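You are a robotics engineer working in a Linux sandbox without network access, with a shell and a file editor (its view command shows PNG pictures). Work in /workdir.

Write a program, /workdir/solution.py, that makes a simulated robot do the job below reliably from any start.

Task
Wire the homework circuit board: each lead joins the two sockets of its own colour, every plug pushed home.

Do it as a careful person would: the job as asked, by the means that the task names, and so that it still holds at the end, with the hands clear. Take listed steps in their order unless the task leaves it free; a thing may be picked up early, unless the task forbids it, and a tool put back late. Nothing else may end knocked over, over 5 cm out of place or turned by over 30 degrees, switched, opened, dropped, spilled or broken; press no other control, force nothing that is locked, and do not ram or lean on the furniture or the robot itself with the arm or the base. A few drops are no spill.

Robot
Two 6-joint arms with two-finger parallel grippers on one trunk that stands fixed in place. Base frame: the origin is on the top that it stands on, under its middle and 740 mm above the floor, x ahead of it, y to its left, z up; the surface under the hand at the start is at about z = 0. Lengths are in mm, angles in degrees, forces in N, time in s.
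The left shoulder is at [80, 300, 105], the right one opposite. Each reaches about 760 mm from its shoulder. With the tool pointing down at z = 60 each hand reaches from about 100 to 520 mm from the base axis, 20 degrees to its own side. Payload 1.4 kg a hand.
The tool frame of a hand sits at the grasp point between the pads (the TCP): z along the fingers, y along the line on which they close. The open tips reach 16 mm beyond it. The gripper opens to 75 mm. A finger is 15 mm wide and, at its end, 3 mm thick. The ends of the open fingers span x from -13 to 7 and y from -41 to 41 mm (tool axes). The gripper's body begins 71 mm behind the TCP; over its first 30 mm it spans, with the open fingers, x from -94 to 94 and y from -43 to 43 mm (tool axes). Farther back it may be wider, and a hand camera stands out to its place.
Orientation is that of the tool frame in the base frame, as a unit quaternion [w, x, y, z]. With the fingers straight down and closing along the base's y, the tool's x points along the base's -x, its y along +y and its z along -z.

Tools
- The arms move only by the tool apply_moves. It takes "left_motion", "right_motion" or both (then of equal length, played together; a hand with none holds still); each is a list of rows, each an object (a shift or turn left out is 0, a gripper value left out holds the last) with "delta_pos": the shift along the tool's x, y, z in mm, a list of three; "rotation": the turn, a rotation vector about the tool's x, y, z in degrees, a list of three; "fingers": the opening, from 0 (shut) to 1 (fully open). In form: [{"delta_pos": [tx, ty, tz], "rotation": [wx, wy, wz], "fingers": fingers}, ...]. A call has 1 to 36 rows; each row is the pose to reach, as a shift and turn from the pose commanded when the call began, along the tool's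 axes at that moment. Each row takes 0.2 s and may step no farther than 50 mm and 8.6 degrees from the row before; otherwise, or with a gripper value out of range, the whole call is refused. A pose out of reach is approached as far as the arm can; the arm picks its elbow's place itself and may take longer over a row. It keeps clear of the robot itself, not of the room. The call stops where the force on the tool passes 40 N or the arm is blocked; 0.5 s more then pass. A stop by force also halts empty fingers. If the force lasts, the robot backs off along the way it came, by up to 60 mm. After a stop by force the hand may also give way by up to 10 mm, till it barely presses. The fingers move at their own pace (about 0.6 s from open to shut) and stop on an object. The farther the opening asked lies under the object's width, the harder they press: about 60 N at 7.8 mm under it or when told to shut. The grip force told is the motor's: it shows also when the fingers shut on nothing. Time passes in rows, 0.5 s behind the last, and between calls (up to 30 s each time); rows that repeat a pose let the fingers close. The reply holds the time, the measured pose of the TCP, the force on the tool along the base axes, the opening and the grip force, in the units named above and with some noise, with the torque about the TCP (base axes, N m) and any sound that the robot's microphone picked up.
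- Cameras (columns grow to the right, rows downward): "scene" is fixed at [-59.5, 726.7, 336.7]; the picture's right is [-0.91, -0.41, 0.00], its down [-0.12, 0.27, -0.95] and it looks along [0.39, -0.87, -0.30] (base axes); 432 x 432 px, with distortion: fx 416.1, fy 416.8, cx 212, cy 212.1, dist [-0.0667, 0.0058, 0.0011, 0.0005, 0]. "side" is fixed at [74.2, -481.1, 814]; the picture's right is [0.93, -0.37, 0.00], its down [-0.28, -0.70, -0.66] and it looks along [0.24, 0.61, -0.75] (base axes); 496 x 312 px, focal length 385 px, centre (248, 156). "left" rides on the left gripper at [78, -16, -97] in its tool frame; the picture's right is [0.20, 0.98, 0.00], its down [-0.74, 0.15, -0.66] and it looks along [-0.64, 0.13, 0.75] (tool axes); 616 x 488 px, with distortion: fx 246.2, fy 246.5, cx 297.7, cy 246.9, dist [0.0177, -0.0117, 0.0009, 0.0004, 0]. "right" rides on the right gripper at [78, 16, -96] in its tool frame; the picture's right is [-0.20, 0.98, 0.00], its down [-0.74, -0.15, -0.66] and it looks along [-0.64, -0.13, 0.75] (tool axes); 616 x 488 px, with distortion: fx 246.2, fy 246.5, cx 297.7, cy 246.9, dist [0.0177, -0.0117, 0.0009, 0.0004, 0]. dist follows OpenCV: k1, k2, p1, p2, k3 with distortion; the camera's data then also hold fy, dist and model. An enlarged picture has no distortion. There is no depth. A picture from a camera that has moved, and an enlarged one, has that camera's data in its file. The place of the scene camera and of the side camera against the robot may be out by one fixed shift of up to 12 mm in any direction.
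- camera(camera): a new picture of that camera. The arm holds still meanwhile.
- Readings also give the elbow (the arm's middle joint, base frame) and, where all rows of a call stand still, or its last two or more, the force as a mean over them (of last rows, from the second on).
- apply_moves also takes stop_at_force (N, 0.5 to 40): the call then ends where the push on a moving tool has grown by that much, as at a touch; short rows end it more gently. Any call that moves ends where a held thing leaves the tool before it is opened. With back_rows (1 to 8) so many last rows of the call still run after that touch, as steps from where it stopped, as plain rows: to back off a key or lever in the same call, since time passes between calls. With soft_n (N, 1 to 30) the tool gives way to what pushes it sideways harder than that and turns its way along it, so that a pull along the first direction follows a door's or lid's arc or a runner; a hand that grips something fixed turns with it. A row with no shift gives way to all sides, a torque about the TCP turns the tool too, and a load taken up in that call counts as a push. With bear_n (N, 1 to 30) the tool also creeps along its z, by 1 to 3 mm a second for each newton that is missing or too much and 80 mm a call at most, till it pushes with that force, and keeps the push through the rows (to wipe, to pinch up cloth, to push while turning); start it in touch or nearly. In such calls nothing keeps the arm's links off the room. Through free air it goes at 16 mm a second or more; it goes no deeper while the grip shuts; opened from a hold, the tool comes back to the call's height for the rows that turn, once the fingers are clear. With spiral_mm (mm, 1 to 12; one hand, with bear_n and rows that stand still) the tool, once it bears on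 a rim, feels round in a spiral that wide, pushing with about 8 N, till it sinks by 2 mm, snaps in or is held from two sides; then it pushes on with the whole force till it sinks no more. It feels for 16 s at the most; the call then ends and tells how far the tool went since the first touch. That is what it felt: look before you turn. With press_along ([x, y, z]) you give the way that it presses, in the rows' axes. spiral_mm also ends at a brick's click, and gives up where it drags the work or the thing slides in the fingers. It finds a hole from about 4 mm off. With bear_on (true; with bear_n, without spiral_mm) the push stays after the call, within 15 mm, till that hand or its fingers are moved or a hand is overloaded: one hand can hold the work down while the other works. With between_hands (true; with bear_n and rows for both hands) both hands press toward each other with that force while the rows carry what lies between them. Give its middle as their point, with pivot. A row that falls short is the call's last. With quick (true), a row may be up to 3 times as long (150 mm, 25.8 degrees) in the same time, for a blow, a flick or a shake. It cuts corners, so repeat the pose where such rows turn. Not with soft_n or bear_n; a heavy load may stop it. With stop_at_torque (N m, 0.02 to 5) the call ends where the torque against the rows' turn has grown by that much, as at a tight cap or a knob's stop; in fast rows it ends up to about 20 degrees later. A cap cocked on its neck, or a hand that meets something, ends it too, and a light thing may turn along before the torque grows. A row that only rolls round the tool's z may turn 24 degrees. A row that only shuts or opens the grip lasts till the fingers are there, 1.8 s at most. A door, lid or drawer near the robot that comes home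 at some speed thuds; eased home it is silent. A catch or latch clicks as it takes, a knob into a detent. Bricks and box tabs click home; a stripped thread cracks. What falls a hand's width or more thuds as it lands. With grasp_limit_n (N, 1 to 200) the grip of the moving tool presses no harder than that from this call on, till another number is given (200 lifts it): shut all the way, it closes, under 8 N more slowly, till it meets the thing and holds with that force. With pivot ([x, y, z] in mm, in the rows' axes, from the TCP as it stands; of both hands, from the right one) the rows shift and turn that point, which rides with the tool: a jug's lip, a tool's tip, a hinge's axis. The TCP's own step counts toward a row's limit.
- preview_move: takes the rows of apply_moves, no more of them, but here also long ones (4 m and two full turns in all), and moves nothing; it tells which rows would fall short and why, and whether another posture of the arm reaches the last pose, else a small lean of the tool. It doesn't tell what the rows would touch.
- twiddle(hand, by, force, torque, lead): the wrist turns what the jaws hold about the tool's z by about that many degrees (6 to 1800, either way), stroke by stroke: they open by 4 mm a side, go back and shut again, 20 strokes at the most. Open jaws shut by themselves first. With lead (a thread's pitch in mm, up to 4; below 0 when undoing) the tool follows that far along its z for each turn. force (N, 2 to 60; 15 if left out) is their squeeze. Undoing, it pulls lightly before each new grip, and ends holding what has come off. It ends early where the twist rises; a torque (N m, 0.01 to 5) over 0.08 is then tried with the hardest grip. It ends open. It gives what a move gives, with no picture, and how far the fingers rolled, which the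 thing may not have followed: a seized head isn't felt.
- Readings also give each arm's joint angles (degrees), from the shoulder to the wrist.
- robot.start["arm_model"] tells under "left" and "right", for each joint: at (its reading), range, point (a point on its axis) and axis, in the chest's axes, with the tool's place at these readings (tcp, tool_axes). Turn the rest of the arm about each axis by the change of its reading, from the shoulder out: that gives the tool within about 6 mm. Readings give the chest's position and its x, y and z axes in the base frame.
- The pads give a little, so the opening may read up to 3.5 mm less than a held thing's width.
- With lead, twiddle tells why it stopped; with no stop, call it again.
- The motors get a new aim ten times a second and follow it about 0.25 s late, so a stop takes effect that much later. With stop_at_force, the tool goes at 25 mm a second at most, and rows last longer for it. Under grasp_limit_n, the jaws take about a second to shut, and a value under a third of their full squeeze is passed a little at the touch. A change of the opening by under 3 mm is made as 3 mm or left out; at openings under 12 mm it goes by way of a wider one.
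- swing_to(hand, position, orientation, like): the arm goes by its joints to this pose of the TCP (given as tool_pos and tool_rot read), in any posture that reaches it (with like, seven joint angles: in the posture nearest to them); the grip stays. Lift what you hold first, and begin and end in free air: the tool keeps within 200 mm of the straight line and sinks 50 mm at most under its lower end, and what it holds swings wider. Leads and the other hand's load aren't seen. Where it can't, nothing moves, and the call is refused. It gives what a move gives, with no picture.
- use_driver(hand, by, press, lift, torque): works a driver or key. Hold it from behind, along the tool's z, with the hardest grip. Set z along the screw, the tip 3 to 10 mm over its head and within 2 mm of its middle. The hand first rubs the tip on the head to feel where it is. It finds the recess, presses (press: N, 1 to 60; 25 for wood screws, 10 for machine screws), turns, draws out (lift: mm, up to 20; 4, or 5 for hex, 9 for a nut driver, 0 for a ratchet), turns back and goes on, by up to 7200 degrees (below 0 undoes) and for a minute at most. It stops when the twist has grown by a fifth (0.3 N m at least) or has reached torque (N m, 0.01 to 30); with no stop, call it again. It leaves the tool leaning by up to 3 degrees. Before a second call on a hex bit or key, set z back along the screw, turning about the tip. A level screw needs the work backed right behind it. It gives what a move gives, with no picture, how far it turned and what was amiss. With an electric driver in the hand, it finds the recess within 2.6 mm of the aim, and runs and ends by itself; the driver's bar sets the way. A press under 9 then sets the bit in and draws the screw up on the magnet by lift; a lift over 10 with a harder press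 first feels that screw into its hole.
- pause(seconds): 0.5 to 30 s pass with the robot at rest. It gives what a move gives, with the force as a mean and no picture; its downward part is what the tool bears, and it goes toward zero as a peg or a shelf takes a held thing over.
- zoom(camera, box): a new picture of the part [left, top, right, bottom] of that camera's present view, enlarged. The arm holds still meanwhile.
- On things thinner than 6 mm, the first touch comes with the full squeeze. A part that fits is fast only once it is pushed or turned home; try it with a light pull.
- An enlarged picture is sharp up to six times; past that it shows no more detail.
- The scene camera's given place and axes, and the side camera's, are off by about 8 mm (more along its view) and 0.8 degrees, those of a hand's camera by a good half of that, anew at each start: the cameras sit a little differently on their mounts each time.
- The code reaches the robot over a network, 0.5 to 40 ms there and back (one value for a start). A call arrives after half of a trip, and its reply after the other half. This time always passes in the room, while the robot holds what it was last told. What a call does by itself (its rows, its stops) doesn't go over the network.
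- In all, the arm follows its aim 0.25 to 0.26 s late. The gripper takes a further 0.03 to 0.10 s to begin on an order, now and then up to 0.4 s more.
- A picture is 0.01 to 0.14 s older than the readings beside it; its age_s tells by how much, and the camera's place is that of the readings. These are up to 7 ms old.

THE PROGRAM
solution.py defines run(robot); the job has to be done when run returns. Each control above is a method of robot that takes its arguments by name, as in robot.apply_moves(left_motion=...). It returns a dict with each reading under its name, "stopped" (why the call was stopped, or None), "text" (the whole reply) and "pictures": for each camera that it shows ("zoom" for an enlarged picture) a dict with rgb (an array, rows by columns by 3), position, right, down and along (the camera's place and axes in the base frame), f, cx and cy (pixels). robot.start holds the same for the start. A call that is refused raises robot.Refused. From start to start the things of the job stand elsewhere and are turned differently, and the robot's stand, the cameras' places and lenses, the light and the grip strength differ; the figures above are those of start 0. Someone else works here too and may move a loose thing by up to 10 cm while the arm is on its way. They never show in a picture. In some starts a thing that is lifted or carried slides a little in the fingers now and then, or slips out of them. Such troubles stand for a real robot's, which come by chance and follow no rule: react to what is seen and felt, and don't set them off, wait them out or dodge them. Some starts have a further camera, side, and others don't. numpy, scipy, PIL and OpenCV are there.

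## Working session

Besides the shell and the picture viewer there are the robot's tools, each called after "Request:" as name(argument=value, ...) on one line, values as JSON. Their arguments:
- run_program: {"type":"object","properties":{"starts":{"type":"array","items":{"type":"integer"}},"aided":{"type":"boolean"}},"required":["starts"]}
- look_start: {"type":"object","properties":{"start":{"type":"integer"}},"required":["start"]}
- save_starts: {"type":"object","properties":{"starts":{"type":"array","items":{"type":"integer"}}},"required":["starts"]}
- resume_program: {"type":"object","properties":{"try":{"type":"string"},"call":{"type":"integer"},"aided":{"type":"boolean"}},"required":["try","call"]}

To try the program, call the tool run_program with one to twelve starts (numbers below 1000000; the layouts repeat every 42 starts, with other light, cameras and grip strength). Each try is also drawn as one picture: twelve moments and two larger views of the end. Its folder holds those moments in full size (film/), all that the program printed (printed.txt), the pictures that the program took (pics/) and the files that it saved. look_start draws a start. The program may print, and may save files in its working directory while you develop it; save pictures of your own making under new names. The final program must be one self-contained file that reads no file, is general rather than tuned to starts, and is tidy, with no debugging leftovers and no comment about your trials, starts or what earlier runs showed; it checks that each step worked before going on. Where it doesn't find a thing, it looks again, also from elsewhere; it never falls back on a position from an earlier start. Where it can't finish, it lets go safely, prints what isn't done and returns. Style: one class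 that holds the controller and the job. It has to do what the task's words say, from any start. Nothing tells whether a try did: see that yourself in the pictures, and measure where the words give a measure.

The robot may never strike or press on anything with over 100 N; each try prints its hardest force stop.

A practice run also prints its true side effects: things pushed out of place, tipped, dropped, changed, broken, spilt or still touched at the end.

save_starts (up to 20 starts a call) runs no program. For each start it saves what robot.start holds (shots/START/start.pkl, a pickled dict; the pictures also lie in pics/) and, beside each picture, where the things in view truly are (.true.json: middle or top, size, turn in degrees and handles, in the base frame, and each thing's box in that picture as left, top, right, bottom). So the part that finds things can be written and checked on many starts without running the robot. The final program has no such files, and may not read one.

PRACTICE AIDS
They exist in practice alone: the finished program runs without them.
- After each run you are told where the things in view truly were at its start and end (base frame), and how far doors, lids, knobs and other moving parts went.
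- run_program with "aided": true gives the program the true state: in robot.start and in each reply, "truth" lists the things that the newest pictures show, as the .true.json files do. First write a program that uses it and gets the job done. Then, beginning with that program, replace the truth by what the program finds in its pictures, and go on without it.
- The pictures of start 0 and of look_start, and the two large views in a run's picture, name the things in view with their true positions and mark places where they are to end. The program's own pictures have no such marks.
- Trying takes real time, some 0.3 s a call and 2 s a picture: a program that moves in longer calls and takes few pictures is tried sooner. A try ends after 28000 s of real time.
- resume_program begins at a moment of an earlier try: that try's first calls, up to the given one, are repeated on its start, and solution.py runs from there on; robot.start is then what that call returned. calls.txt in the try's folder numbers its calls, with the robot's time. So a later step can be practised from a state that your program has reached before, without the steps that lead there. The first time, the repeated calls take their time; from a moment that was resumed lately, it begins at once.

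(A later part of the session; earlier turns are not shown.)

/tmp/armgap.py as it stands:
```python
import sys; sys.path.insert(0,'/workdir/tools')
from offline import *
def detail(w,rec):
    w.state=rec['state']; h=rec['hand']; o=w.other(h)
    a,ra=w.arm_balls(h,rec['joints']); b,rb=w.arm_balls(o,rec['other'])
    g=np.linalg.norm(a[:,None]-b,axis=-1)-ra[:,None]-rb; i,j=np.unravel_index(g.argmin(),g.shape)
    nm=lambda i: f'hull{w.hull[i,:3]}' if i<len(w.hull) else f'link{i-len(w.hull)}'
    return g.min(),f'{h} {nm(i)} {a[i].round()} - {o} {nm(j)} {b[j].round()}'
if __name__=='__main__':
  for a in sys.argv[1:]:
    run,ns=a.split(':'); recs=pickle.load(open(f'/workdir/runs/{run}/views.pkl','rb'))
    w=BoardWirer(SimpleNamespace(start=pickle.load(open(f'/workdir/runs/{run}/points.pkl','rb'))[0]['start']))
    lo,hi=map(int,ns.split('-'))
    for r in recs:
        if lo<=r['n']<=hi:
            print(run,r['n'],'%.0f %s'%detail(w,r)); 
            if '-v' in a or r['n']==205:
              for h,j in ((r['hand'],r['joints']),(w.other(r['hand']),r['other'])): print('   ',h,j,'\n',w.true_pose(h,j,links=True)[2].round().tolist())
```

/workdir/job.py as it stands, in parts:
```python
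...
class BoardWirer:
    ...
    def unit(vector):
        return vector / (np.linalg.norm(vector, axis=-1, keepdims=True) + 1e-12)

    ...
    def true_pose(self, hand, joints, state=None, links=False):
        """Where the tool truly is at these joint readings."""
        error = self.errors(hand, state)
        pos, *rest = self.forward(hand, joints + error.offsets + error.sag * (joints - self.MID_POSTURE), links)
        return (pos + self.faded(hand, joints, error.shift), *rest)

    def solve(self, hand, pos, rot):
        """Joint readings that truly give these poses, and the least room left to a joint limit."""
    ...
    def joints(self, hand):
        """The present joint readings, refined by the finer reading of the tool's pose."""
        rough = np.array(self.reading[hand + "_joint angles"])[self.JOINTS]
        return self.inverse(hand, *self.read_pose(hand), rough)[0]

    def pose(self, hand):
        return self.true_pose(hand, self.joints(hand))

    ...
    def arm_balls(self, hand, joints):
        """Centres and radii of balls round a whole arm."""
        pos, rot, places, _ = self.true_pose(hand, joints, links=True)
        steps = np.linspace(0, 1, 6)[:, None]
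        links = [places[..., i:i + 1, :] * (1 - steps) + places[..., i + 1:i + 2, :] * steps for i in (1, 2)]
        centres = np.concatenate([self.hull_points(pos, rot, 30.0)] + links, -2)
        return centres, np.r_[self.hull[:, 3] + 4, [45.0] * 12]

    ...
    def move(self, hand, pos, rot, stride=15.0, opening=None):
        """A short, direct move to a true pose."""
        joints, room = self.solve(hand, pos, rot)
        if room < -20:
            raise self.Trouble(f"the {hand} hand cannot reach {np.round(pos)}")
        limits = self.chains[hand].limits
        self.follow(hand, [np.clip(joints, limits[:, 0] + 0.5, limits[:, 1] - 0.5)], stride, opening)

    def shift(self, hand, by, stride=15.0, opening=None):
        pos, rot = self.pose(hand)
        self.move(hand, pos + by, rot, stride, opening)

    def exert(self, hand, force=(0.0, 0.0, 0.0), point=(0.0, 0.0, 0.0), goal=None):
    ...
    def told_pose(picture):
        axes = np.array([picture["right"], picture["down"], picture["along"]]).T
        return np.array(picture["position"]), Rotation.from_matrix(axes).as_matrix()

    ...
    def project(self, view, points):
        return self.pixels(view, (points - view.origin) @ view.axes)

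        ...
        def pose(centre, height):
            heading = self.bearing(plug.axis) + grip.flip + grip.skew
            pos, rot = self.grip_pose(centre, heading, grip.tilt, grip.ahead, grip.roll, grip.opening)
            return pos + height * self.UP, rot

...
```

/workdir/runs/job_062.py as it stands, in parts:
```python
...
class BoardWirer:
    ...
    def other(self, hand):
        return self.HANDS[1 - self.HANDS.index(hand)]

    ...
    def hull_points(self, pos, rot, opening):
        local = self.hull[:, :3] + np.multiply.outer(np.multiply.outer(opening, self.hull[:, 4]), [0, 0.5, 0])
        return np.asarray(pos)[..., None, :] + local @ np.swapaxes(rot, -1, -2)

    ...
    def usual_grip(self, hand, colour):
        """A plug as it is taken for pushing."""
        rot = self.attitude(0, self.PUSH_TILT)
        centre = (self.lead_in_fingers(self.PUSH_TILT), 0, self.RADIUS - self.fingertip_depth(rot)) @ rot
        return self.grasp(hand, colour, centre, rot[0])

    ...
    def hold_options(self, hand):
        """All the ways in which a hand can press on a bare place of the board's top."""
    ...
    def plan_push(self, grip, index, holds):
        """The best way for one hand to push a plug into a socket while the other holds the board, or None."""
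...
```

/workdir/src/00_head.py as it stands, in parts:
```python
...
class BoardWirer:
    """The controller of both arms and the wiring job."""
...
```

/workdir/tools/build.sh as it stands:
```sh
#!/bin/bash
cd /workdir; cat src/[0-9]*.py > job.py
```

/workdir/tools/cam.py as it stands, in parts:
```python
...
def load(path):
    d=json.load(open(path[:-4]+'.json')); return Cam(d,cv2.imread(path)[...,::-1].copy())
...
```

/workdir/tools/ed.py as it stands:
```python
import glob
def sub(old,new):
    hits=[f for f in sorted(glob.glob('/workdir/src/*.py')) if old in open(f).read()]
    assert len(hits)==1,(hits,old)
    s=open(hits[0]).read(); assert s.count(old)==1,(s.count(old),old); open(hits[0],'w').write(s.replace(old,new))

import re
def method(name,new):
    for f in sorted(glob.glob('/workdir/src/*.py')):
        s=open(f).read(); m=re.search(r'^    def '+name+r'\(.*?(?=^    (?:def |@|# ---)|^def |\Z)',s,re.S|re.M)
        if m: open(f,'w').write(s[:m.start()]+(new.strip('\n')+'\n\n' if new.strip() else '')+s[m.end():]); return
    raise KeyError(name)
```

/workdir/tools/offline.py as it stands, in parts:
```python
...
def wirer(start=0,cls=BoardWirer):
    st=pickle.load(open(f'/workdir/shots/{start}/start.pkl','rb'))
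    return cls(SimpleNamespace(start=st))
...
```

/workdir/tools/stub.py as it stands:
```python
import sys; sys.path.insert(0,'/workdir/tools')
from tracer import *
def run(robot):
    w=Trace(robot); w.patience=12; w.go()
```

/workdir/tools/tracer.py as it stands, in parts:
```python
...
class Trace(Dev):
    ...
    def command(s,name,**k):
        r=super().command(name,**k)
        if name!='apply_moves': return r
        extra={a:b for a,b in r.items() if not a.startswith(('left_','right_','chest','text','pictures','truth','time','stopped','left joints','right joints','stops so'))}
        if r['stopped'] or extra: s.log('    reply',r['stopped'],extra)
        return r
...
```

View /workdir/runs/065_start163/film/05_297s.png

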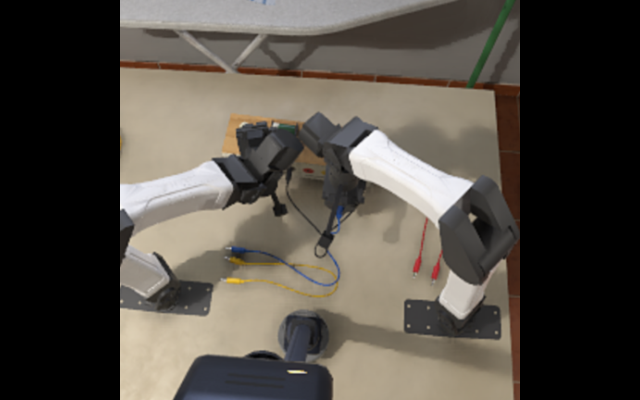

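```bash
cd /workdir; cat > /tmp/armpic.py <<'EOF'
import sys; sys.path.insert(0,'/workdir/tools')
from offline import *
run='065_start163'
recs=pickle.load(open(f'/workdir/runs/{run}/views.pkl','rb')); st=pickle.load(open(f'/workdir/runs/{run}/points.pkl','rb'))[0]['start']
w=BoardWirer(SimpleNamespace(start=st))
for k,p in st['pictures'].items(): print(k,np.shape(p['rgb']),p['position'],p['along'],p['f'])
r=[r for r in recs if r['n']==205][0]; w.state=r['state']
for h,j in (('right',r['joints']),('left',r['other'])):
    pos,rot,pl,ax=w.true_pose(h,j,links=True); print(h,'axes',ax[3:].round(2).tolist(),'in tool',((pl[3:]-pos)@rot).round().tolist(),(ax[3:]@rot).round(2).tolist())
    print(' 3->4 along ax4',(pl[4]-pl[3])@ax[4],'len',np.linalg.norm(pl[4]-pl[3]),'4->5 along ax4',(pl[5]-pl[4])@ax[4])
def overlay(w,pic,js,im,scale):
    v=SimpleNamespace(lens=np.array([[pic['f'],0,pic['cx']],[0,pic.get('fy',pic['f']),pic['cy']],[0,0,1]]),dist=np.array(pic.get('dist',np.zeros(5))))
    v.origin,v.axes=w.told_pose(pic)
    for h,j in js.items():
        c,rad=w.arm_balls(h,j); keep=np.r_[w.hull[:,3]>30,np.ones(len(c)-len(w.hull),bool)]
        for p,q in zip(c[keep],rad[keep]):
            u=w.project(v,p)*scale; cv2.circle(im,(int(u[0]),int(u[1])),int(q*pic['f']*scale/((p-v.origin)@v.axes[:,2])),(0,255,0),1)
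        pl,ax=w.true_pose(h,j,links=True)[2:]
        for t in (-60,-30,0,30,60):
            u=w.project(v,pl[4]+t*ax[4])*scale; cv2.circle(im,(int(u[0]),int(u[1])),3,(0,0,255) if t>0 else (255,255,0) if t<0 else (0,255,255),-1)
    return im
out=[]
pic=st['pictures']['scene']; im=cv2.imread(f'/workdir/runs/{run}/film/05_297s.png')[:,120:520]; im=cv2.resize(im,None,fx=2,fy=2,interpolation=cv2.INTER_CUBIC)
r2=[r for r in recs if r['n']==196][0]
out.append(overlay(w,pic,{'right':r2['joints'],'left':r['other']},im,800/np.shape(pic['rgb'])[0])[100:600])
w0=wirer(0); pic=w0.robot.start['pictures']['scene']; s=3; im=cv2.resize(np.array(pic['rgb'])[...,::-1].copy(),None,fx=s,fy=s,interpolation=cv2.INTER_CUBIC)
im=overlay(w0,pic,{'left':w0.joints('left')},im,s); out.append(cv2.resize(im[200:1000,:900],None,fx=500/800,fy=500/800))
cv2.imwrite('/workdir/viz/a.png',np.hstack(out))
EOF
python /tmp/armpic.py
```

```text
scene (432, 432, 3) [-88.2 -39.7 994.1] [ 0.4  0.  -0.9] 518.7
right (488, 616, 3) [ 321.9 -281.4  217.6] [ 0.6 -0.1 -0.8] 246.2
left (488, 616, 3) [321.7 280.4 213. ] [ 0.6  0.1 -0.8] 246.2
side (312, 496, 3) [-341.7  447.9  700. ] [ 0.6 -0.5 -0.6] 426.8
right axes [[-0.79, 0.62, -0.0], [-0.58, -0.73, -0.37], [0.55, -0.01, -0.84]] in tool [[-67.0, -21.0, -240.0], [-62.0, 30.0, -173.0], [-40.0, -3.0, -138.0]] [[0.75, 0.5, -0.44], [0.56, -0.83, -0.0], [0.0, -0.0, 1.0]]
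 3->4 along ax4 -39.462072483533134 len 83.89827173426352 4->5 along ax4 39.45110220763752
left axes [[0.76, 0.65, -0.0], [0.51, -0.6, 0.62], [-0.83, -0.16, 0.53]] in tool [[-81.0, 43.0, -214.0], [-73.0, -24.0, -165.0], [-44.0, 3.0, -129.0]] [[-0.46, 0.49, 0.74], [-0.73, -0.68, 0.0], [-0.0, -0.0, -1.0]]
 3->4 along ax4 39.43049225891367 len 83.85278766976558 4->5 along ax4 -39.50105517993768
```

View /workdir/viz/a.png

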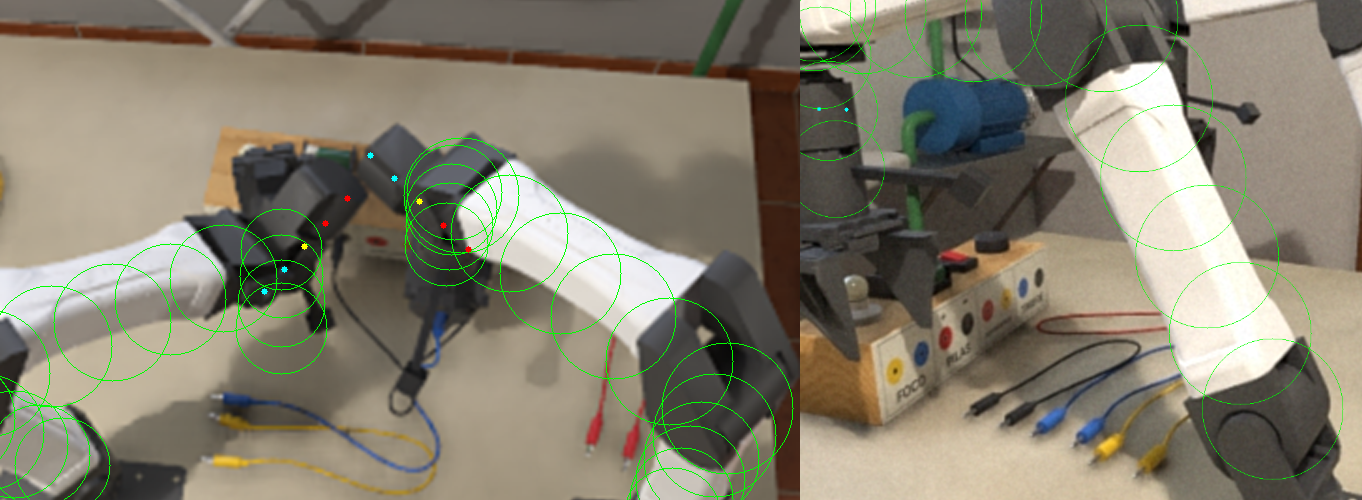

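```bash
cd /workdir; python - <<'EOF'
import sys; sys.path.insert(0,'tools')
from ed import *
method('arm_balls','''    def arm_balls(self, hand, joints):
        """Centres and radii of balls round a whole arm, with the motor that stands out from its wrist."""
        pos, rot, places, axes = self.true_pose(hand, joints, links=True)
        steps = np.linspace(0, 1, 6)[:, None]
        links = [places[..., i:i + 1, :] * (1 - steps) + places[..., i + 1:i + 2, :] * steps for i in (1, 2)]
        wrist, shaft = places[..., 4:5, :], axes[..., 4:5, :]
        outward = shaft * np.sign(((wrist - places[..., 5:, :]) * shaft).sum(-1, keepdims=True))
        centres = np.concatenate([self.hull_points(pos, rot, 30.0), *links, wrist + [[0], [38]] * outward], -2)
        return centres, np.r_[self.hull[:, 3] + 4, [45.0] * 12, 38.0, 38.0]
''')
EOF
bash tools/build.sh; python /tmp/armgap.py 065_start163:196-203 065_start163:208-211 065_start163:335-340 054_start37:203-210 065_start37:236-242 | cut -c1-120
cat > /tmp/armall.py <<'EOF'
import sys,glob,importlib.util; sys.path.insert(0,'/workdir/tools'); sys.path.insert(0,'/tmp')
from armgap import *
from multiprocessing import Pool
sp=importlib.util.spec_from_file_location('old','/workdir/runs/job_062.py'); old=importlib.util.module_from_spec(sp); sp.loader.exec_module(old)
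def one(d):
    try: pts=pickle.load(open(d+'/points.pkl','rb')); recs=pickle.load(open(d+'/views.pkl','rb'))
    except Exception: return None
    if 0 not in pts or len(recs)<100: return None
    w=BoardWirer(SimpleNamespace(start=pts[0]['start'])); out=[]
    g=[]
    for r in recs:
        w.state=r['state']; h=r['hand']; a,ra=w.arm_balls(h,r['joints']); b,rb=w.arm_balls(w.other(h),r['other'])
        G=np.linalg.norm(a[:,None]-b,axis=-1)-ra[:,None]-rb; g.append(min(G[-2:].min(),G[:,-2:].min()))
    for cls in (old.BoardWirer,BoardWirer):
        w=cls(SimpleNamespace(start=pts[0]['start'])); w.state=recs[-1]['state']; w.board_known=True
        c=np.full((2,8),np.inf)
        for k,h in enumerate(w.HANDS):
            holds=w.hold_options(w.other(h))
            for i in range(8):
                p=w.plan_push(w.usual_grip(h,'red'),i,holds)
                if p: c[k,i]=p.cost
        out.append(c)
    return d.split('/')[-1],min(g),out
with Pool(6) as p: res=[r for r in p.map(one,sorted(d for d in glob.glob('/workdir/runs/0*_start*') if int(d.split('/')[-1][:3])>=27)) if r]
print(len(res),'min gaps',sorted((round(g),n) for n,g,_ in res)[:12])
print('lost plans',sum((np.isinf(b)&np.isfinite(a)).sum() for _,_,(a,b) in res),'of',sum(np.isfinite(a).sum() for _,_,(a,b) in res),'sockets w/o plan',[(n,np.isinf(b).all(0).nonzero()) for n,_,(a,b) in res if np.isinf(b).all(0).any()])
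d=np.concatenate([(b-a)[np.isfinite(b)] for _,_,(a,b) in res]); print(np.histogram(d,[-1,.01,.3,1,2,4,99]))
EOF
OMP_NUM_THREADS=1 timeout 570 python /tmp/armall.py 2>&1 | grep -v Warn
```

```text
065_start163 196 6 right link13 [320.  -2. 264.] - left link13 [289.  53. 317.]
065_start163 208 -22 right link13 [282.  -8. 255.] - left link13 [274.  46. 256.]
065_start163 209 -22 right link13 [282.  -8. 256.] - left link13 [274.  46. 256.]
065_start163 211 -23 right link13 [284.  -1. 253.] - left link13 [275.  51. 254.]
065_start163 335 2 right link13 [305.   0. 266.] - left link13 [299.  58. 318.]
054_start37 203 4 right link13 [315.  -4. 263.] - left link13 [295.  53. 315.]
065_start37 236 -1 right link13 [319.   1. 265.] - left link13 [289.  54. 309.]
  d=np.concatenate([(b-a)[np.isfinite(b)] for _,_,(a,b) in res]); print(np.histogram(d,[-1,.01,.3,1,2,4,99]))
68 min gaps [(-23, '065_start163'), (-15, '027_start24'), (-1, '038_start66'), (-1, '065_start37'), (0, '041_start90'), (0, '054_start38'), (1, '033_start60'), (1, '041_start94'), (2, '027_start25'), (2, '027_start3'), (3, '033_start55'), (3, '041_start108')]
lost plans 0 of 945 sockets w/o plan [('033_start52', (array([0]),))]
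(array([660, 210,  75,   0,   0,   0]), array([-1. ,  0. ,  0.3,  1. ,  2. ,  4. , 99. ]))
```

```bash
cd /workdir; n=$(grep -n "cannot reach" runs/065_start129/trace.txt | head -1 | cut -d: -f1); sed -n "$((n-16)),$((n+4))p" runs/065_start129/trace.txt | grep -v -E "held change|socket moved" | cut -c1-170; grep -h "cannot reach" runs/*/printed.txt | sort | uniq -c; grep -l "cannot reach" runs/*/printed.txt; cat > /tmp/reach.py <<'EOF'
import sys; sys.path.insert(0,'/workdir/tools')
from offline import *
run='065_start129'
recs=pickle.load(open(f'/workdir/runs/{run}/views.pkl','rb')); st=pickle.load(open(f'/workdir/runs/{run}/points.pkl','rb'))[0]['start']
w=BoardWirer(SimpleNamespace(start=st))
r=[r for r in recs if r['n']<int(sys.argv[1])][-1]; w.state=r['state']; h=r['hand']; pos,rot=w.true_pose(h,r['joints']); print(h,pos,r['joints'],w.chains[h].limits.T)
p=np.array([403,97,103.])-30*w.UP+15*rot[:,2]
for t in (0,.3,.5,.7,.85,1): print(t,*w.solve(h,p+t*(30*w.UP-15*rot[:,2]),rot))
EOF
python /tmp/reach.py $(grep "cannot reach" runs/065_start129/trace.txt | sed 's/\[\([0-9]*\) .*/\1/')
```

```text
[65 102s]   push 3 roll 0.0 holder [ 20. 154.  36.] hd -60 tilt 60 force 32 cost 2.9
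[71 111s]   touch left off [ 1.9 -0.2  1.3] F [-0.6, -0.6, -1.0]
[74 116s]   holding [ 13.  159.9  22.7] F [-0.1, 0.9, 29.0] turn [0.3 2.7 0.8] 
[82 121s]     tip touch [-2.4  1.2  4.8] axis [ 0.5 -1.1] F [-5. -0. -0.] lag 23
[83 126s]     tip feel_ [ 5.   0.2 -0.4] axis [-0.2 -0. ] F [-2.  2.  1.] lag 18
[84 130s]     tip push_ [13.9  0.5 -0.2] axis [ 0.2 -0.9] F [-8.  4.  1.] lag 58
[85 130s]     reply None {'heard': 'snap'}
[85 135s]     tip push_ [19.3  0.6  1.1] axis [-0.2 -0. ] F [-12.  -2.   1.] lag 78
[88 142s]     tip push_ [14.4  0.8  0.6] axis [ 0.2 -0.7] F [-2. -3.  0.] lag 0
[88 142s]    pushed True snap True at 14 N grip 54.3
[94 153s] TROUBLE the right hand cannot reach [403.  97. 103.]
[94 153s] STEP seated [3]
[105 163s]   glide right lags [6. 4. 6. 4. 5. 3. 2. 2. 3. 3. 4.] to [ 270. -403.  188.]
[107 167s] survey left [332. 156. 151.] yellow(244,182,92|1.17) blue(290,246,70|1.07) blue(327,232,69|0.95) black(330,149,76|1.19)
[108 167s]   inspect black [330. 149.] -> [330.7 150.1   5.8] 75 score 1.22 sup 0.94 true [330.  148.1   6. ] 75 tilt 90
      1 the left hand cannot reach [ 260. -163.  108.]
      1 the right hand cannot reach [403.  97. 103.]
      1 the right hand cannot reach [457. 206.  95.]
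runs/041_start87/printed.txt
runs/044_start36/printed.txt
runs/065_start129/printed.txt
right [396.1  96.7  63.9] [ 52.9  51.2  45.9  68.5 115.4  57.6] [[-148.  -88.    2.  -88.    2. -118.]
 [ 173.  118.  175.   88.  178.  118.]]
0 [ 51.6  54.4  40.8  69.8 115.   56.2] 8.997195872823275
0.3 [ 51.8  55.   36.7  73.4 115.1  56.4] 7.150747591791531
0.5 [ 51.9  55.8  33.3  76.2 115.1  56.5] 5.598032906192103
0.7 [ 52.1  57.   28.9  79.5 115.2  56.7] 3.5739817333341537
0.85 [ 52.2  58.7  24.   82.8 115.2  56.8] 1.3621481363573178
1 [ 52.3  62.5  14.9  88.1 115.2  56.9] -7.112651661471078
```

```bash
cd /workdir; grep -n "self.shift(" job.py; python - <<'EOF'
import sys; sys.path.insert(0,'tools')
from ed import *
method('shift','''    def shift(self, hand, by):
        """Shifts a hand without turning it, and a little toward its shoulder where the arm would be too short."""
        pos, rot = self.pose(hand)
        inward = self.unit((self.chains[hand].points[0] - pos) * (1, 1, 0))
        places = pos + by + np.outer((0, 4, 8, 15), inward)
        reached = self.solve(hand, places, np.array([rot] * len(places)))[1] > 0
        self.move(hand, places[reached.argmax()], rot)
''')
sub('''        pos, rot = self.pose(hand)
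        self.move(hand, pos + 30 * self.UP - 15 * rot[:, 2], rot)
''','''        self.shift(hand, 30 * self.UP - 15 * self.pose(hand)[1][:, 2])
''')
EOF
bash tools/build.sh; grep -n "def let_go" -A6 job.py; python -m pyflakes job.py 2>/dev/null; sed -i "s/'stops so'))}/'stops so','hardest'))}/" tools/tracer.py; cp tools/stub.py solution.py
```

```text
1495:        self.shift(hand, 45 * self.UP - 10 * self.urgent(plug) * self.panel()[1][:, 0])
1593:            self.shift(hand, 30 * self.UP)
1531:    def let_go(self):
1532-        """Opens the fingers a little and takes them off the plug."""
1533-        hand, self.held = self.held.hand, None
1534-        self.set_jaws(hand, 24.0)
1535-        self.shift(hand, 30 * self.UP - 15 * self.pose(hand)[1][:, 2])
1536-
1537-    def lay_down(self, pos, rot):
```

Request:
run_program(starts=[163,129,169,192,204,205,178,196,199,202], aided=true)

```text
start 163: the program ran to its end; ended at 1098 s after 760 calls; force stops 0; side effects: none; picture: runs/066_start163/film.png
truly, at the start (base frame, mm): yellow test lead middle [131.0, 35.0, 5.0]; yellow banana plug middle [105.0, 162.0, 6.0], turned 0.0 degrees; yellow banana plug middle [146.0, 162.0, 6.0], turned 0.0 degrees; blue test lead middle [189.0, 36.0, 5.0]; blue banana plug middle [171.0, 162.0, 6.0], turned 0.0 degrees; blue banana plug middle [213.0, 162.0, 7.0], turned 5.0 degrees; red test lead middle [267.0, -277.0, 5.0]; red banana plug middle [150.0, -264.0, 6.0], turned 74.0 degrees; red banana plug middle [162.0, -225.0, 6.0], turned 74.0 degrees; black test lead middle [212.0, 129.0, 4.0]; black banana plug middle [251.0, 244.0, 6.0], turned -29.0 degrees; black banana plug middle [286.0, 224.0, 6.0], turned -29.0 degrees; homework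 circuit board middle [402.0, 39.0, 62.0], turned -94.0 degrees; yellow fish t-shirt middle [376.0, 578.0, 32.0], its own corners (two of the hem, then the upper outer ends) [[358.0, 569.0, 21.0], [379.0, 563.0, 1.0], [395.0, 638.0, 1.0], [400.0, 473.0, 8.0]], the middle of its top edge [438.0, 574.0, 1.0], 19% lying open
truly, at the end (base frame, mm): yellow test lead middle [232.0, 85.0, 27.0]; yellow banana plug middle [357.0, 186.0, 45.0], turned -94.0 degrees; yellow banana plug middle [341.0, -18.0, 45.0], turned -94.0 degrees; blue test lead middle [252.0, 47.0, 25.0]; blue banana plug middle [337.0, -59.0, 45.0], turned -95.0 degrees; blue banana plug middle [354.0, 145.0, 45.0], turned -93.0 degrees; red test lead middle [325.0, 74.0, 58.0]; red banana plug middle [343.0, 23.0, 45.0], turned 84.0 degrees; red banana plug middle [351.0, 105.0, 45.0], turned -95.0 degrees; black test lead middle [247.0, -11.0, 26.0]; black banana plug middle [334.0, -100.0, 45.0], turned 47.0 degrees; black banana plug middle [347.0, 64.0, 45.0], turned -93.0 degrees; yellow fish t-shirt middle [376.0, 578.0, 32.0], its own corners (two of the hem, then the upper outer ends) [[358.0, 569.0, 21.0], [379.0, 563.0, 1.0], [395.0, 638.0, 1.0], [400.0, 473.0, 8.0]], the middle of its top edge [438.0, 574.0, 1.0], 19% lying open; homework circuit board middle [405.0, 38.0, 62.0], turned -95.0 degrees
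the yellow plug did not go into its socket
seated [0, 1, 2, 3, 4, 5, 6, 7] calls 760 real 2607 s

start 129: the program ran to its end; ended at 948 s after 664 calls; force stops 0; side effects: none; picture: runs/066_start129/film.png
truly, at the start (base frame, mm): yellow test lead middle [226.0, 56.0, 5.0]; yellow banana plug middle [201.0, 182.0, 6.0], turned 2.0 degrees; yellow banana plug middle [243.0, 184.0, 6.0], turned 2.0 degrees; blue test lead middle [272.0, 121.0, 5.0]; blue banana plug middle [290.0, 248.0, 6.0], turned -19.0 degrees; blue banana plug middle [327.0, 235.0, 6.0], turned -19.0 degrees; red test lead middle [381.0, -256.0, 5.0]; red banana plug middle [264.0, -263.0, 6.0], turned 84.0 degrees; red banana plug middle [269.0, -223.0, 6.0], turned 84.0 degrees; black test lead middle [354.0, 41.0, 3.0]; black banana plug middle [331.0, 158.0, 6.0], turned 4.0 degrees; black banana plug middle [372.0, 161.0, 6.0], turned 4.0 degrees; homework circuit board middle [476.0, 68.0, 62.0], turned -96.0 degrees; yellow fish t-shirt middle [476.0, 578.0, 32.0], its own corners (two of the hem, then the upper outer ends) [[458.0, 569.0, 21.0], [479.0, 563.0, 1.0], [495.0, 638.0, 1.0], [500.0, 473.0, 8.0]], the middle of its top edge [538.0, 574.0, 1.0], 19% lying open
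truly, at the end (base frame, mm): yellow test lead middle [330.0, 114.0, 31.0]; yellow banana plug middle [412.0, 13.0, 45.0], turned -96.0 degrees; yellow banana plug middle [435.0, 217.0, 45.0], turned -96.0 degrees; blue test lead middle [334.0, 78.0, 22.0]; blue banana plug middle [407.0, -27.0, 45.0], turned -97.0 degrees; blue banana plug middle [431.0, 176.0, 45.0], turned -95.0 degrees; red test lead middle [392.0, 100.0, 61.0]; red banana plug middle [417.0, 54.0, 45.0], turned 83.0 degrees; red banana plug middle [426.0, 136.0, 45.0], turned -97.0 degrees; black test lead middle [325.0, 16.0, 25.0]; black banana plug middle [402.0, -68.0, 45.0], turned -97.0 degrees; black banana plug middle [421.0, 95.0, 45.0], turned -95.0 degrees; homework circuit board middle [479.0, 67.0, 62.0], turned -97.0 degrees
seated [0, 1, 2, 3, 4, 5, 6, 7] calls 664 real 2099 s

start 169: the program ran to its end; ended at 1239 s after 863 calls; force stops 0; side effects: none; picture: runs/066_start169/film.png
truly, at the start (base frame, mm): yellow test lead middle [205.0, 155.0, 5.0]; yellow banana plug middle [165.0, 278.0, 6.0], turned 7.0 degrees; yellow banana plug middle [206.0, 283.0, 6.0], turned 7.0 degrees; blue test lead middle [272.0, 171.0, 5.0]; blue banana plug middle [264.0, 296.0, 6.0], turned -3.0 degrees; blue banana plug middle [305.0, 294.0, 6.0], turned -2.0 degrees; red test lead middle [332.0, -189.0, 5.0]; red banana plug middle [216.0, -208.0, 6.0], turned 90.0 degrees; red banana plug middle [216.0, -168.0, 6.0], turned 90.0 degrees; black test lead middle [257.0, 97.0, 5.0]; black banana plug middle [291.0, 211.0, 6.0], turned -22.0 degrees; black banana plug middle [328.0, 195.0, 6.0], turned -22.0 degrees; homework circuit board middle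 [466.0, 117.0, 62.0], turned -107.0 degrees; yellow fish t-shirt middle [426.0, 628.0, 32.0], its own corners (two of the hem, then the upper outer ends) [[408.0, 619.0, 21.0], [429.0, 613.0, 1.0], [445.0, 688.0, 1.0], [450.0, 523.0, 8.0]], the middle of its top edge [488.0, 624.0, 1.0], 19% lying open
truly, at the end (base frame, mm): yellow test lead middle [315.0, 191.0, 27.0]; yellow banana plug middle [458.0, 267.0, 45.0], turned -104.0 degrees; yellow banana plug middle [403.0, 70.0, 45.0], turned -101.0 degrees; blue test lead middle [309.0, 154.0, 25.0]; blue banana plug middle [447.0, 228.0, 45.0], turned -104.0 degrees; blue banana plug middle [396.0, 29.0, 45.0], turned -105.0 degrees; red test lead middle [409.0, 148.0, 34.0]; red banana plug middle [416.0, 109.0, 45.0], turned 74.0 degrees; red banana plug middle [437.0, 188.0, 45.0], turned -105.0 degrees; black test lead middle [390.0, 51.0, 34.0]; black banana plug middle [427.0, 148.0, 45.0], turned -104.0 degrees; black banana plug middle [386.0, -10.0, 45.0], turned -104.0 degrees; yellow fish t-shirt middle [426.0, 628.0, 32.0], its own corners (two of the hem, then the upper outer ends) [[408.0, 619.0, 21.0], [429.0, 613.0, 1.0], [445.0, 688.0, 1.0], [450.0, 523.0, 8.0]], the middle of its top edge [488.0, 624.0, 1.0], 19% lying open; homework circuit board middle [480.0, 114.0, 62.0], turned -105.0 degrees
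truly, parts that move: pink sewing box right lid wing turns from 90 (shut) to 0 (open) degrees: 0 at the start, 0 to 0 on the way, 0 at the end
the right hand was stopped in row 2 (right hand): the held thing left the tool; the commanded pose is now the measured one
Not done: the yellow plug is not home in socket 6 from the left.
seated [0, 1, 2, 3, 4, 5, 6, 7] calls 863 real 3388 s

start 192: the program ran to its end; ended at 1233 s after 855 calls; force stops 0; side effects: none; picture: runs/066_start192/film.png
truly, at the start (base frame, mm): yellow test lead middle [168.0, 85.0, 6.0]; yellow banana plug middle [153.0, 212.0, 6.0], turned 0.0 degrees; yellow banana plug middle [193.0, 212.0, 6.0], turned 0.0 degrees; blue test lead middle [237.0, 86.0, 4.0]; blue banana plug middle [221.0, 212.0, 6.0], turned 0.0 degrees; blue banana plug middle [263.0, 212.0, 6.0], turned 0.0 degrees; red test lead middle [341.0, -76.0, 5.0]; red banana plug middle [232.0, -120.0, 6.0], turned 102.0 degrees; red banana plug middle [224.0, -80.0, 6.0], turned 102.0 degrees; black test lead middle [300.0, 104.0, 4.0]; black banana plug middle [293.0, 223.0, 6.0], turned -3.0 degrees; black banana plug middle [333.0, 221.0, 6.0], turned -3.0 degrees; homework circuit board middle [416.0, 149.0, 62.0], turned -91.0 degrees; yellow fish t-shirt middle [426.0, 628.0, 32.0], its own corners (two of the hem, then the upper outer ends) [[408.0, 619.0, 21.0], [429.0, 613.0, 1.0], [445.0, 688.0, 1.0], [450.0, 523.0, 8.0]], the middle of its top edge [488.0, 624.0, 1.0], 19% lying open
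truly, at the end (base frame, mm): yellow test lead middle [240.0, 185.0, 27.0]; yellow banana plug middle [358.0, 293.0, 45.0], turned -90.0 degrees; yellow banana plug middle [355.0, 88.0, 45.0], turned -91.0 degrees; blue test lead middle [267.0, 146.0, 25.0]; blue banana plug middle [355.0, 47.0, 45.0], turned -90.0 degrees; blue banana plug middle [357.0, 252.0, 45.0], turned 77.0 degrees; red test lead middle [318.0, 173.0, 62.0]; red banana plug middle [357.0, 211.0, 45.0], turned -91.0 degrees; red banana plug middle [356.0, 129.0, 45.0], turned -90.0 degrees; black test lead middle [245.0, 82.0, 23.0]; black banana plug middle [356.0, 170.0, 45.0], turned -89.0 degrees; black banana plug middle [354.0, 6.0, 45.0], turned -91.0 degrees; yellow fish t-shirt middle [426.0, 628.0, 32.0], its own corners (two of the hem, then the upper outer ends) [[408.0, 619.0, 21.0], [429.0, 613.0, 1.0], [445.0, 688.0, 1.0], [450.0, 523.0, 8.0]], the middle of its top edge [488.0, 624.0, 1.0], 19% lying open; homework circuit board middle [416.0, 149.0, 62.0], turned -91.0 degrees
the red plug did not go into its socket
seated [0, 1, 2, 3, 4, 5, 6, 7] calls 855 real 2773 s

start 204: the program ran to its end; ended at 985 s after 686 calls; force stops 0; side effects: none; picture: runs/066_start204/film.png
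truly, at the start (base frame, mm): yellow test lead middle [250.0, 93.0, 5.0]; yellow banana plug middle [198.0, 212.0, 6.0], turned 14.0 degrees; yellow banana plug middle [239.0, 222.0, 6.0], turned 14.0 degrees; blue test lead middle [295.0, 86.0, 5.0]; blue banana plug middle [273.0, 212.0, 6.0], turned 0.0 degrees; blue banana plug middle [313.0, 212.0, 6.0], turned 0.0 degrees; red test lead middle [326.0, -165.0, 5.0]; red banana plug middle [221.0, -218.0, 6.0], turned 107.0 degrees; red banana plug middle [210.0, -179.0, 6.0], turned 107.0 degrees; black test lead middle [354.0, 92.0, 4.0]; black banana plug middle [340.0, 211.0, 6.0], turned 0.0 degrees; black banana plug middle [381.0, 211.0, 6.0], turned 0.0 degrees; homework circuit board middle [506.0, 92.0, 62.0], turned -107.0 degrees; yellow fish t-shirt middle [476.0, 628.0, 32.0], its own corners (two of the hem, then the upper outer ends) [[458.0, 619.0, 21.0], [479.0, 613.0, 1.0], [495.0, 688.0, 1.0], [500.0, 523.0, 8.0]], the middle of its top edge [538.0, 624.0, 1.0], 19% lying open
truly, at the end (base frame, mm): yellow test lead middle [368.0, 171.0, 25.0]; yellow banana plug middle [430.0, 52.0, 45.0], turned -107.0 degrees; yellow banana plug middle [491.0, 247.0, 45.0], turned -106.0 degrees; blue test lead middle [347.0, 138.0, 22.0]; blue banana plug middle [479.0, 208.0, 45.0], turned 64.0 degrees; blue banana plug middle [418.0, 13.0, 45.0], turned 73.0 degrees; red test lead middle [347.0, 160.0, 27.0]; red banana plug middle [442.0, 91.0, 45.0], turned 73.0 degrees; red banana plug middle [467.0, 169.0, 45.0], turned -108.0 degrees; black test lead middle [344.0, 76.0, 30.0]; black banana plug middle [406.0, -27.0, 45.0], turned -107.0 degrees; black banana plug middle [454.0, 130.0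, 45.0], turned -98.0 degrees; yellow fish t-shirt middle [476.0, 628.0, 32.0], its own corners (two of the hem, then the upper outer ends) [[458.0, 619.0, 21.0], [479.0, 613.0, 1.0], [495.0, 688.0, 1.0], [500.0, 523.0, 8.0]], the middle of its top edge [538.0, 624.0, 1.0], 19% lying open; homework circuit board middle [506.0, 92.0, 62.0], turned -107.0 degrees
seated [0, 1, 2, 3, 4, 5, 6, 7] calls 686 real 2045 s

start 205: the program ran to its end; ended at 1359 s after 985 calls; force stops 0; side effects: none; picture: runs/066_start205/film.png
truly, at the start (base frame, mm): yellow test lead middle [131.0, 35.0, 5.0]; yellow banana plug middle [105.0, 162.0, 6.0], turned 0.0 degrees; yellow banana plug middle [146.0, 162.0, 6.0], turned 0.0 degrees; blue test lead middle [189.0, 36.0, 5.0]; blue banana plug middle [171.0, 162.0, 6.0], turned 0.0 degrees; blue banana plug middle [213.0, 162.0, 7.0], turned 5.0 degrees; red test lead middle [267.0, -277.0, 5.0]; red banana plug middle [150.0, -264.0, 6.0], turned 74.0 degrees; red banana plug middle [162.0, -225.0, 6.0], turned 74.0 degrees; black test lead middle [212.0, 129.0, 4.0]; black banana plug middle [251.0, 244.0, 6.0], turned -29.0 degrees; black banana plug middle [286.0, 224.0, 6.0], turned -29.0 degrees; homework circuit board middle [402.0, 39.0, 62.0], turned -94.0 degrees; yellow fish t-shirt middle [376.0, 578.0, 32.0], its own corners (two of the hem, then the upper outer ends) [[358.0, 569.0, 21.0], [379.0, 563.0, 1.0], [395.0, 638.0, 1.0], [400.0, 473.0, 8.0]], the middle of its top edge [438.0, 574.0, 1.0], 19% lying open
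truly, at the end (base frame, mm): yellow test lead middle [236.0, 87.0, 21.0]; yellow banana plug middle [361.0, 187.0, 45.0], turned -95.0 degrees; yellow banana plug middle [341.0, -17.0, 45.0], turned -94.0 degrees; blue test lead middle [235.0, 91.0, 22.0]; blue banana plug middle [357.0, 146.0, 45.0], turned -95.0 degrees; blue banana plug middle [257.0, 76.0, 9.0], turned 48.0 degrees; red test lead middle [252.0, 68.0, 20.0]; red banana plug middle [345.0, 23.0, 45.0], turned 85.0 degrees; red banana plug middle [353.0, 105.0, 45.0], turned -96.0 degrees; black test lead middle [280.0, 19.0, 25.0]; black banana plug middle [349.0, 64.0, 45.0], turned -95.0 degrees; black banana plug middle [333.0, -99.0, 45.0], turned 83.0 degrees; homework circuit board middle [407.0, 38.0, 62.0], turned -96.0 degrees; yellow fish t-shirt middle [376.0, 578.0, 32.0], its own corners (two of the hem, then the upper outer ends) [[358.0, 569.0, 21.0], [379.0, 563.0, 1.0], [395.0, 638.0, 1.0], [400.0, 473.0, 8.0]], the middle of its top edge [438.0, 574.0, 1.0], 19% lying open
something holds the left hand back
something holds the right hand back
the fingers did not close on the blue plug
the fingers did not close on the blue plug
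the fingers did not close on the blue plug
the fingers did not close on the blue plug
the fingers did not close on the blue plug
the fingers did not close on the blue plug
the fingers did not close on the blue plug
the fingers did not close on the blue plug
the fingers did not close on the blue plug
the fingers did not close on the blue plug
seated [0, 1, 2, 3, 4, 5, 7] calls 985 real 3274 s

start 178: the program ran to its end; ended at 1177 s after 850 calls; force stops 0; side effects: none; picture: runs/066_start178/film.png
truly, at the start (base frame, mm): yellow test lead middle [129.0, 57.0, 6.0]; yellow banana plug middle [100.0, 181.0, 6.0], turned 6.0 degrees; yellow banana plug middle [140.0, 186.0, 6.0], turned 6.0 degrees; blue test lead middle [187.0, 36.0, 5.0]; blue banana plug middle [171.0, 162.0, 6.0], turned 0.0 degrees; blue banana plug middle [213.0, 162.0, 6.0], turned 0.0 degrees; red test lead middle [290.0, -165.0, 4.0]; red banana plug middle [176.0, -189.0, 6.0], turned 94.0 degrees; red banana plug middle [174.0, -148.0, 6.0], turned 94.0 degrees; black test lead middle [252.0, 48.0, 4.0]; black banana plug middle [240.0, 167.0, 6.0], turned 0.0 degrees; black banana plug middle [281.0, 166.0, 6.0], turned 0.0 degrees; homework circuit board middle [383.0, 44.0, 62.0], turned -82.0 degrees; yellow fish t-shirt middle [376.0, 578.0, 32.0], its own corners (two of the hem, then the upper outer ends) [[358.0, 569.0, 21.0], [379.0, 563.0, 1.0], [395.0, 638.0, 1.0], [400.0, 473.0, 8.0]], the middle of its top edge [438.0, 574.0, 1.0], 19% lying open
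truly, at the end (base frame, mm): yellow test lead middle [209.0, 61.0, 27.0]; yellow banana plug middle [314.0, 182.0, 45.0], turned -84.0 degrees; yellow banana plug middle [335.0, -22.0, 45.0], turned -84.0 degrees; blue test lead middle [238.0, 24.0, 26.0]; blue banana plug middle [339.0, -63.0, 45.0], turned -84.0 degrees; blue banana plug middle [318.0, 141.0, 45.0], turned -80.0 degrees; red test lead middle [288.0, 41.0, 39.0]; red banana plug middle [323.0, 100.0, 45.0], turned -84.0 degrees; red banana plug middle [331.0, 19.0, 45.0], turned 96.0 degrees; black test lead middle [255.0, -42.0, 17.0]; black banana plug middle [344.0, -104.0, 45.0], turned -85.0 degrees; black banana plug middle [327.0, 60.0, 45.0], turned -83.0 degrees; yellow fish t-shirt middle [376.0, 578.0, 32.0], its own corners (two of the hem, then the upper outer ends) [[358.0, 569.0, 21.0], [379.0, 563.0, 1.0], [395.0, 638.0, 1.0], [400.0, 473.0, 8.0]], the middle of its top edge [438.0, 574.0, 1.0], 19% lying open; homework circuit board middle [389.0, 45.0, 62.0], turned -84.0 degrees
seated [0, 1, 2, 3, 4, 5, 6, 7] calls 850 real 2604 s

start 196: the program ran to its end; ended at 1189 s after 856 calls; force stops 0; side effects: none; picture: runs/066_start196/film.png
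truly, at the start (base frame, mm): yellow test lead middle [167.0, 85.0, 6.0]; yellow banana plug middle [153.0, 212.0, 6.0], turned 0.0 degrees; yellow banana plug middle [193.0, 212.0, 6.0], turned 0.0 degrees; blue test lead middle [302.0, 167.0, 3.0]; blue banana plug middle [259.0, 287.0, 6.0], turned 12.0 degrees; blue banana plug middle [298.0, 295.0, 6.0], turned 12.0 degrees; red test lead middle [262.0, -222.0, 5.0]; red banana plug middle [146.0, -206.0, 6.0], turned 73.0 degrees; red banana plug middle [158.0, -167.0, 6.0], turned 73.0 degrees; black test lead middle [284.0, 79.0, 4.0]; black banana plug middle [290.0, 197.0, 6.0], turned -7.0 degrees; black banana plug middle [332.0, 191.0, 6.0], turned -6.0 degrees; homework circuit board middle [467.0, 117.0, 62.0], turned -93.0 degrees; yellow fish t-shirt middle [426.0, 628.0, 32.0], its own corners (two of the hem, then the upper outer ends) [[408.0, 619.0, 21.0], [429.0, 613.0, 1.0], [445.0, 688.0, 1.0], [450.0, 523.0, 8.0]], the middle of its top edge [488.0, 624.0, 1.0], 19% lying open
truly, at the end (base frame, mm): yellow test lead middle [288.0, 165.0, 25.0]; yellow banana plug middle [408.0, 266.0, 45.0], turned -92.0 degrees; yellow banana plug middle [400.0, 61.0, 45.0], turned -92.0 degrees; blue test lead middle [360.0, 157.0, 39.0]; blue banana plug middle [398.0, 20.0, 45.0], turned 87.0 degrees; blue banana plug middle [406.0, 225.0, 45.0], turned -93.0 degrees; red test lead middle [296.0, 148.0, 21.0]; red banana plug middle [402.0, 102.0, 45.0], turned 88.0 degrees; red banana plug middle [405.0, 184.0, 45.0], turned -93.0 degrees; black test lead middle [307.0, 69.0, 25.0]; black banana plug middle [396.0, -21.0, 45.0], turned -92.0 degrees; black banana plug middle [403.0, 143.0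, 45.0], turned 56.0 degrees; yellow fish t-shirt middle [426.0, 628.0, 32.0], its own corners (two of the hem, then the upper outer ends) [[408.0, 619.0, 21.0], [429.0, 613.0, 1.0], [445.0, 688.0, 1.0], [450.0, 523.0, 8.0]], the middle of its top edge [488.0, 624.0, 1.0], 19% lying open; homework circuit board middle [462.0, 120.0, 62.0], turned -92.0 degrees
something is caught in the fingers with the yellow plug
something holds the left hand back
something holds the left hand back
something holds the left hand back
something holds the left hand back
something holds the left hand back
something holds the left hand back
something holds the left hand back
something holds the left hand back
something holds the left hand back
seated [0, 1, 2, 3, 4, 5, 6, 7] calls 856 real 3405 s

start 199: the program ran to its end; ended at 1340 s after 959 calls; force stops 0; side effects: none; picture: runs/066_start199/film.png
truly, at the start (base frame, mm): yellow test lead middle [153.0, 99.0, 6.0]; yellow banana plug middle [150.0, 226.0, 6.0], turned -5.0 degrees; yellow banana plug middle [190.0, 222.0, 6.0], turned -6.0 degrees; blue test lead middle [237.0, 86.0, 4.0]; blue banana plug middle [221.0, 212.0, 6.0], turned 0.0 degrees; blue banana plug middle [262.0, 212.0, 6.0], turned 0.0 degrees; red test lead middle [308.0, -141.0, 5.0]; red banana plug middle [217.0, -214.0, 6.0], turned 119.0 degrees; red banana plug middle [197.0, -179.0, 6.0], turned 119.0 degrees; black test lead middle [303.0, 94.0, 4.0]; black banana plug middle [290.0, 212.0, 6.0], turned 0.0 degrees; black banana plug middle [331.0, 212.0, 6.0], turned 0.0 degrees; homework circuit board middle [442.0, 170.0, 62.0], turned -100.0 degrees; yellow fish t-shirt middle [426.0, 628.0, 32.0], its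 own corners (two of the hem, then the upper outer ends) [[408.0, 619.0, 21.0], [429.0, 613.0, 1.0], [445.0, 688.0, 1.0], [450.0, 523.0, 8.0]], the middle of its top edge [488.0, 624.0, 1.0], 19% lying open
truly, at the end (base frame, mm): yellow test lead middle [282.0, 223.0, 23.0]; yellow banana plug middle [415.0, 321.0, 45.0], turned -101.0 degrees; yellow banana plug middle [374.0, 120.0, 45.0], turned -101.0 degrees; blue test lead middle [282.0, 213.0, 19.0]; blue banana plug middle [407.0, 281.0, 45.0], turned -101.0 degrees; blue banana plug middle [366.0, 80.0, 45.0], turned -102.0 degrees; red test lead middle [310.0, 149.0, 24.0]; red banana plug middle [287.0, -23.0, 14.0], turned -35.0 degrees; red banana plug middle [398.0, 241.0, 45.0], turned -102.0 degrees; black test lead middle [280.0, 108.0, 30.0]; black banana plug middle [390.0, 201.0, 45.0], turned 82.0 degrees; black banana plug middle [357.0, 40.0, 45.0], turned -101.0 degrees; homework circuit board middle [445.0, 169.0, 62.0], turned -102.0 degrees
the fingers did not close on the black plug
the fingers did not close on the black plug
the fingers did not close on the yellow plug
the fingers did not close on the yellow plug
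the red plug does not lie as it was seen
the red plug is not where it was seen
the red plug is not where it was seen
the red plug is not where it was seen
the red plug is not where it was seen
the red plug is not where it was seen
the red plug is not where it was seen
the red plug is not where it was seen
seated [0, 1, 2, 3, 5, 6, 7] calls 959 real 2742 s

start 202: the program ran to its end; ended at 1009 s after 708 calls; force stops 0; side effects: none; picture: runs/066_start202/film.png
truly, at the start (base frame, mm): yellow test lead middle [162.0, 97.0, 6.0]; yellow banana plug middle [148.0, 224.0, 6.0], turned 0.0 degrees; yellow banana plug middle [188.0, 224.0, 6.0], turned -1.0 degrees; blue test lead middle [237.0, 86.0, 4.0]; blue banana plug middle [221.0, 212.0, 6.0], turned 0.0 degrees; blue banana plug middle [262.0, 212.0, 6.0], turned 0.0 degrees; red test lead middle [281.0, -141.0, 5.0]; red banana plug middle [189.0, -214.0, 6.0], turned 120.0 degrees; red banana plug middle [170.0, -179.0, 6.0], turned 119.0 degrees; black test lead middle [303.0, 94.0, 4.0]; black banana plug middle [290.0, 212.0, 6.0], turned 0.0 degrees; black banana plug middle [331.0, 212.0, 6.0], turned 0.0 degrees; homework circuit board middle [421.0, 116.0, 62.0], turned -94.0 degrees; yellow fish t-shirt middle [426.0, 628.0, 32.0], its own corners (two of the hem, then the upper outer ends) [[408.0, 619.0, 21.0], [429.0, 613.0, 1.0], [445.0, 688.0, 1.0], [450.0, 523.0, 8.0]], the middle of its top edge [488.0, 624.0, 1.0], 19% lying open
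truly, at the end (base frame, mm): yellow test lead middle [251.0, 151.0, 28.0]; yellow banana plug middle [371.0, 261.0, 45.0], turned -91.0 degrees; yellow banana plug middle [364.0, 56.0, 45.0], turned -92.0 degrees; blue test lead middle [267.0, 117.0, 30.0]; blue banana plug middle [362.0, 15.0, 45.0], turned -91.0 degrees; blue banana plug middle [369.0, 220.0, 45.0], turned 85.0 degrees; red test lead middle [337.0, 137.0, 62.0]; red banana plug middle [365.0, 97.0, 45.0], turned -92.0 degrees; red banana plug middle [368.0, 179.0, 45.0], turned -92.0 degrees; black test lead middle [272.0, 61.0, 25.0]; black banana plug middle [361.0, -26.0, 45.0], turned -84.0 degrees; black banana plug middle [367.0, 138.0, 45.0], turned -90.0 degrees; yellow fish t-shirt middle [426.0, 628.0, 32.0], its own corners (two of the hem, then the upper outer ends) [[408.0, 619.0, 21.0], [429.0, 613.0, 1.0], [445.0, 688.0, 1.0], [450.0, 523.0, 8.0]], the middle of its top edge [488.0, 624.0, 1.0], 19% lying open; homework circuit board middle [426.0, 115.0, 62.0], turned -92.0 degrees
seated [0, 1, 2, 3, 4, 5, 6, 7] calls 708 real 2233 s
```

```bash
cd /workdir; cp runs/job_062.py solution.py; cp job.py runs/job_066.py; for r in runs/066_start*; do echo "== $r leant $(grep -c leant $r/trace.txt) other $(grep -c 'other arm' $r/trace.txt)"; grep -E " pushed (True|False)" $r/trace.txt | awk '{printf "%s/%s ", $6,$8}'; echo; grep CHECK $r/trace.txt | awk '$6=="None"||$6>0.1{printf "%s:%s ", $4,$6}'; done
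```

```text
== runs/066_start129 leant 0 other 0
True/14 True/10 True/14 True/14 True/14 True/14 True/14 True/14 
5:0.5 6:0.2 7:0.2 == runs/066_start163 leant 0 other 0
True/10 True/10 True/16 True/14 True/10 True/14 True/10 True/14 
4:0.5 3:0.2 4:1.5 4:0.5 == runs/066_start169 leant 0 other 0
True/10 True/14 True/10 True/10 False/21 True/20 False/23 False/23 True/14 True/10 True/20 
5:2.8 5:2.8 5:2.5 5:2.8 5:2.8 5:2.8 5:3.0 5:2.8 5:2.8 5:2.8 5:3.0 5:2.8 == runs/066_start178 leant 0 other 0
True/14 True/10 True/14 True/10 True/14 False/13 True/10 True/10 True/20 
0:3.8 0:3.8 0:3.8 == runs/066_start192 leant 0 other 0
True/14 True/14 True/14 True/10 True/16 True/10 True/10 True/14 
== runs/066_start196 leant 0 other 0
True/10 True/14 True/10 True/14 True/16 True/14 True/10 True/14 
== runs/066_start199 leant 0 other 0
True/14 True/14 True/10 True/14 True/10 True/14 True/10 
== runs/066_start202 leant 0 other 0
True/16 True/10 True/14 True/10 True/14 True/10 True/14 True/14 
== runs/066_start204 leant 0 other 0
True/14 True/14 True/10 True/16 True/14 True/10 True/10 True/10 
== runs/066_start205 leant 0 other 0
True/14 True/10 True/14 True/14 True/14 True/14 True/14 
```

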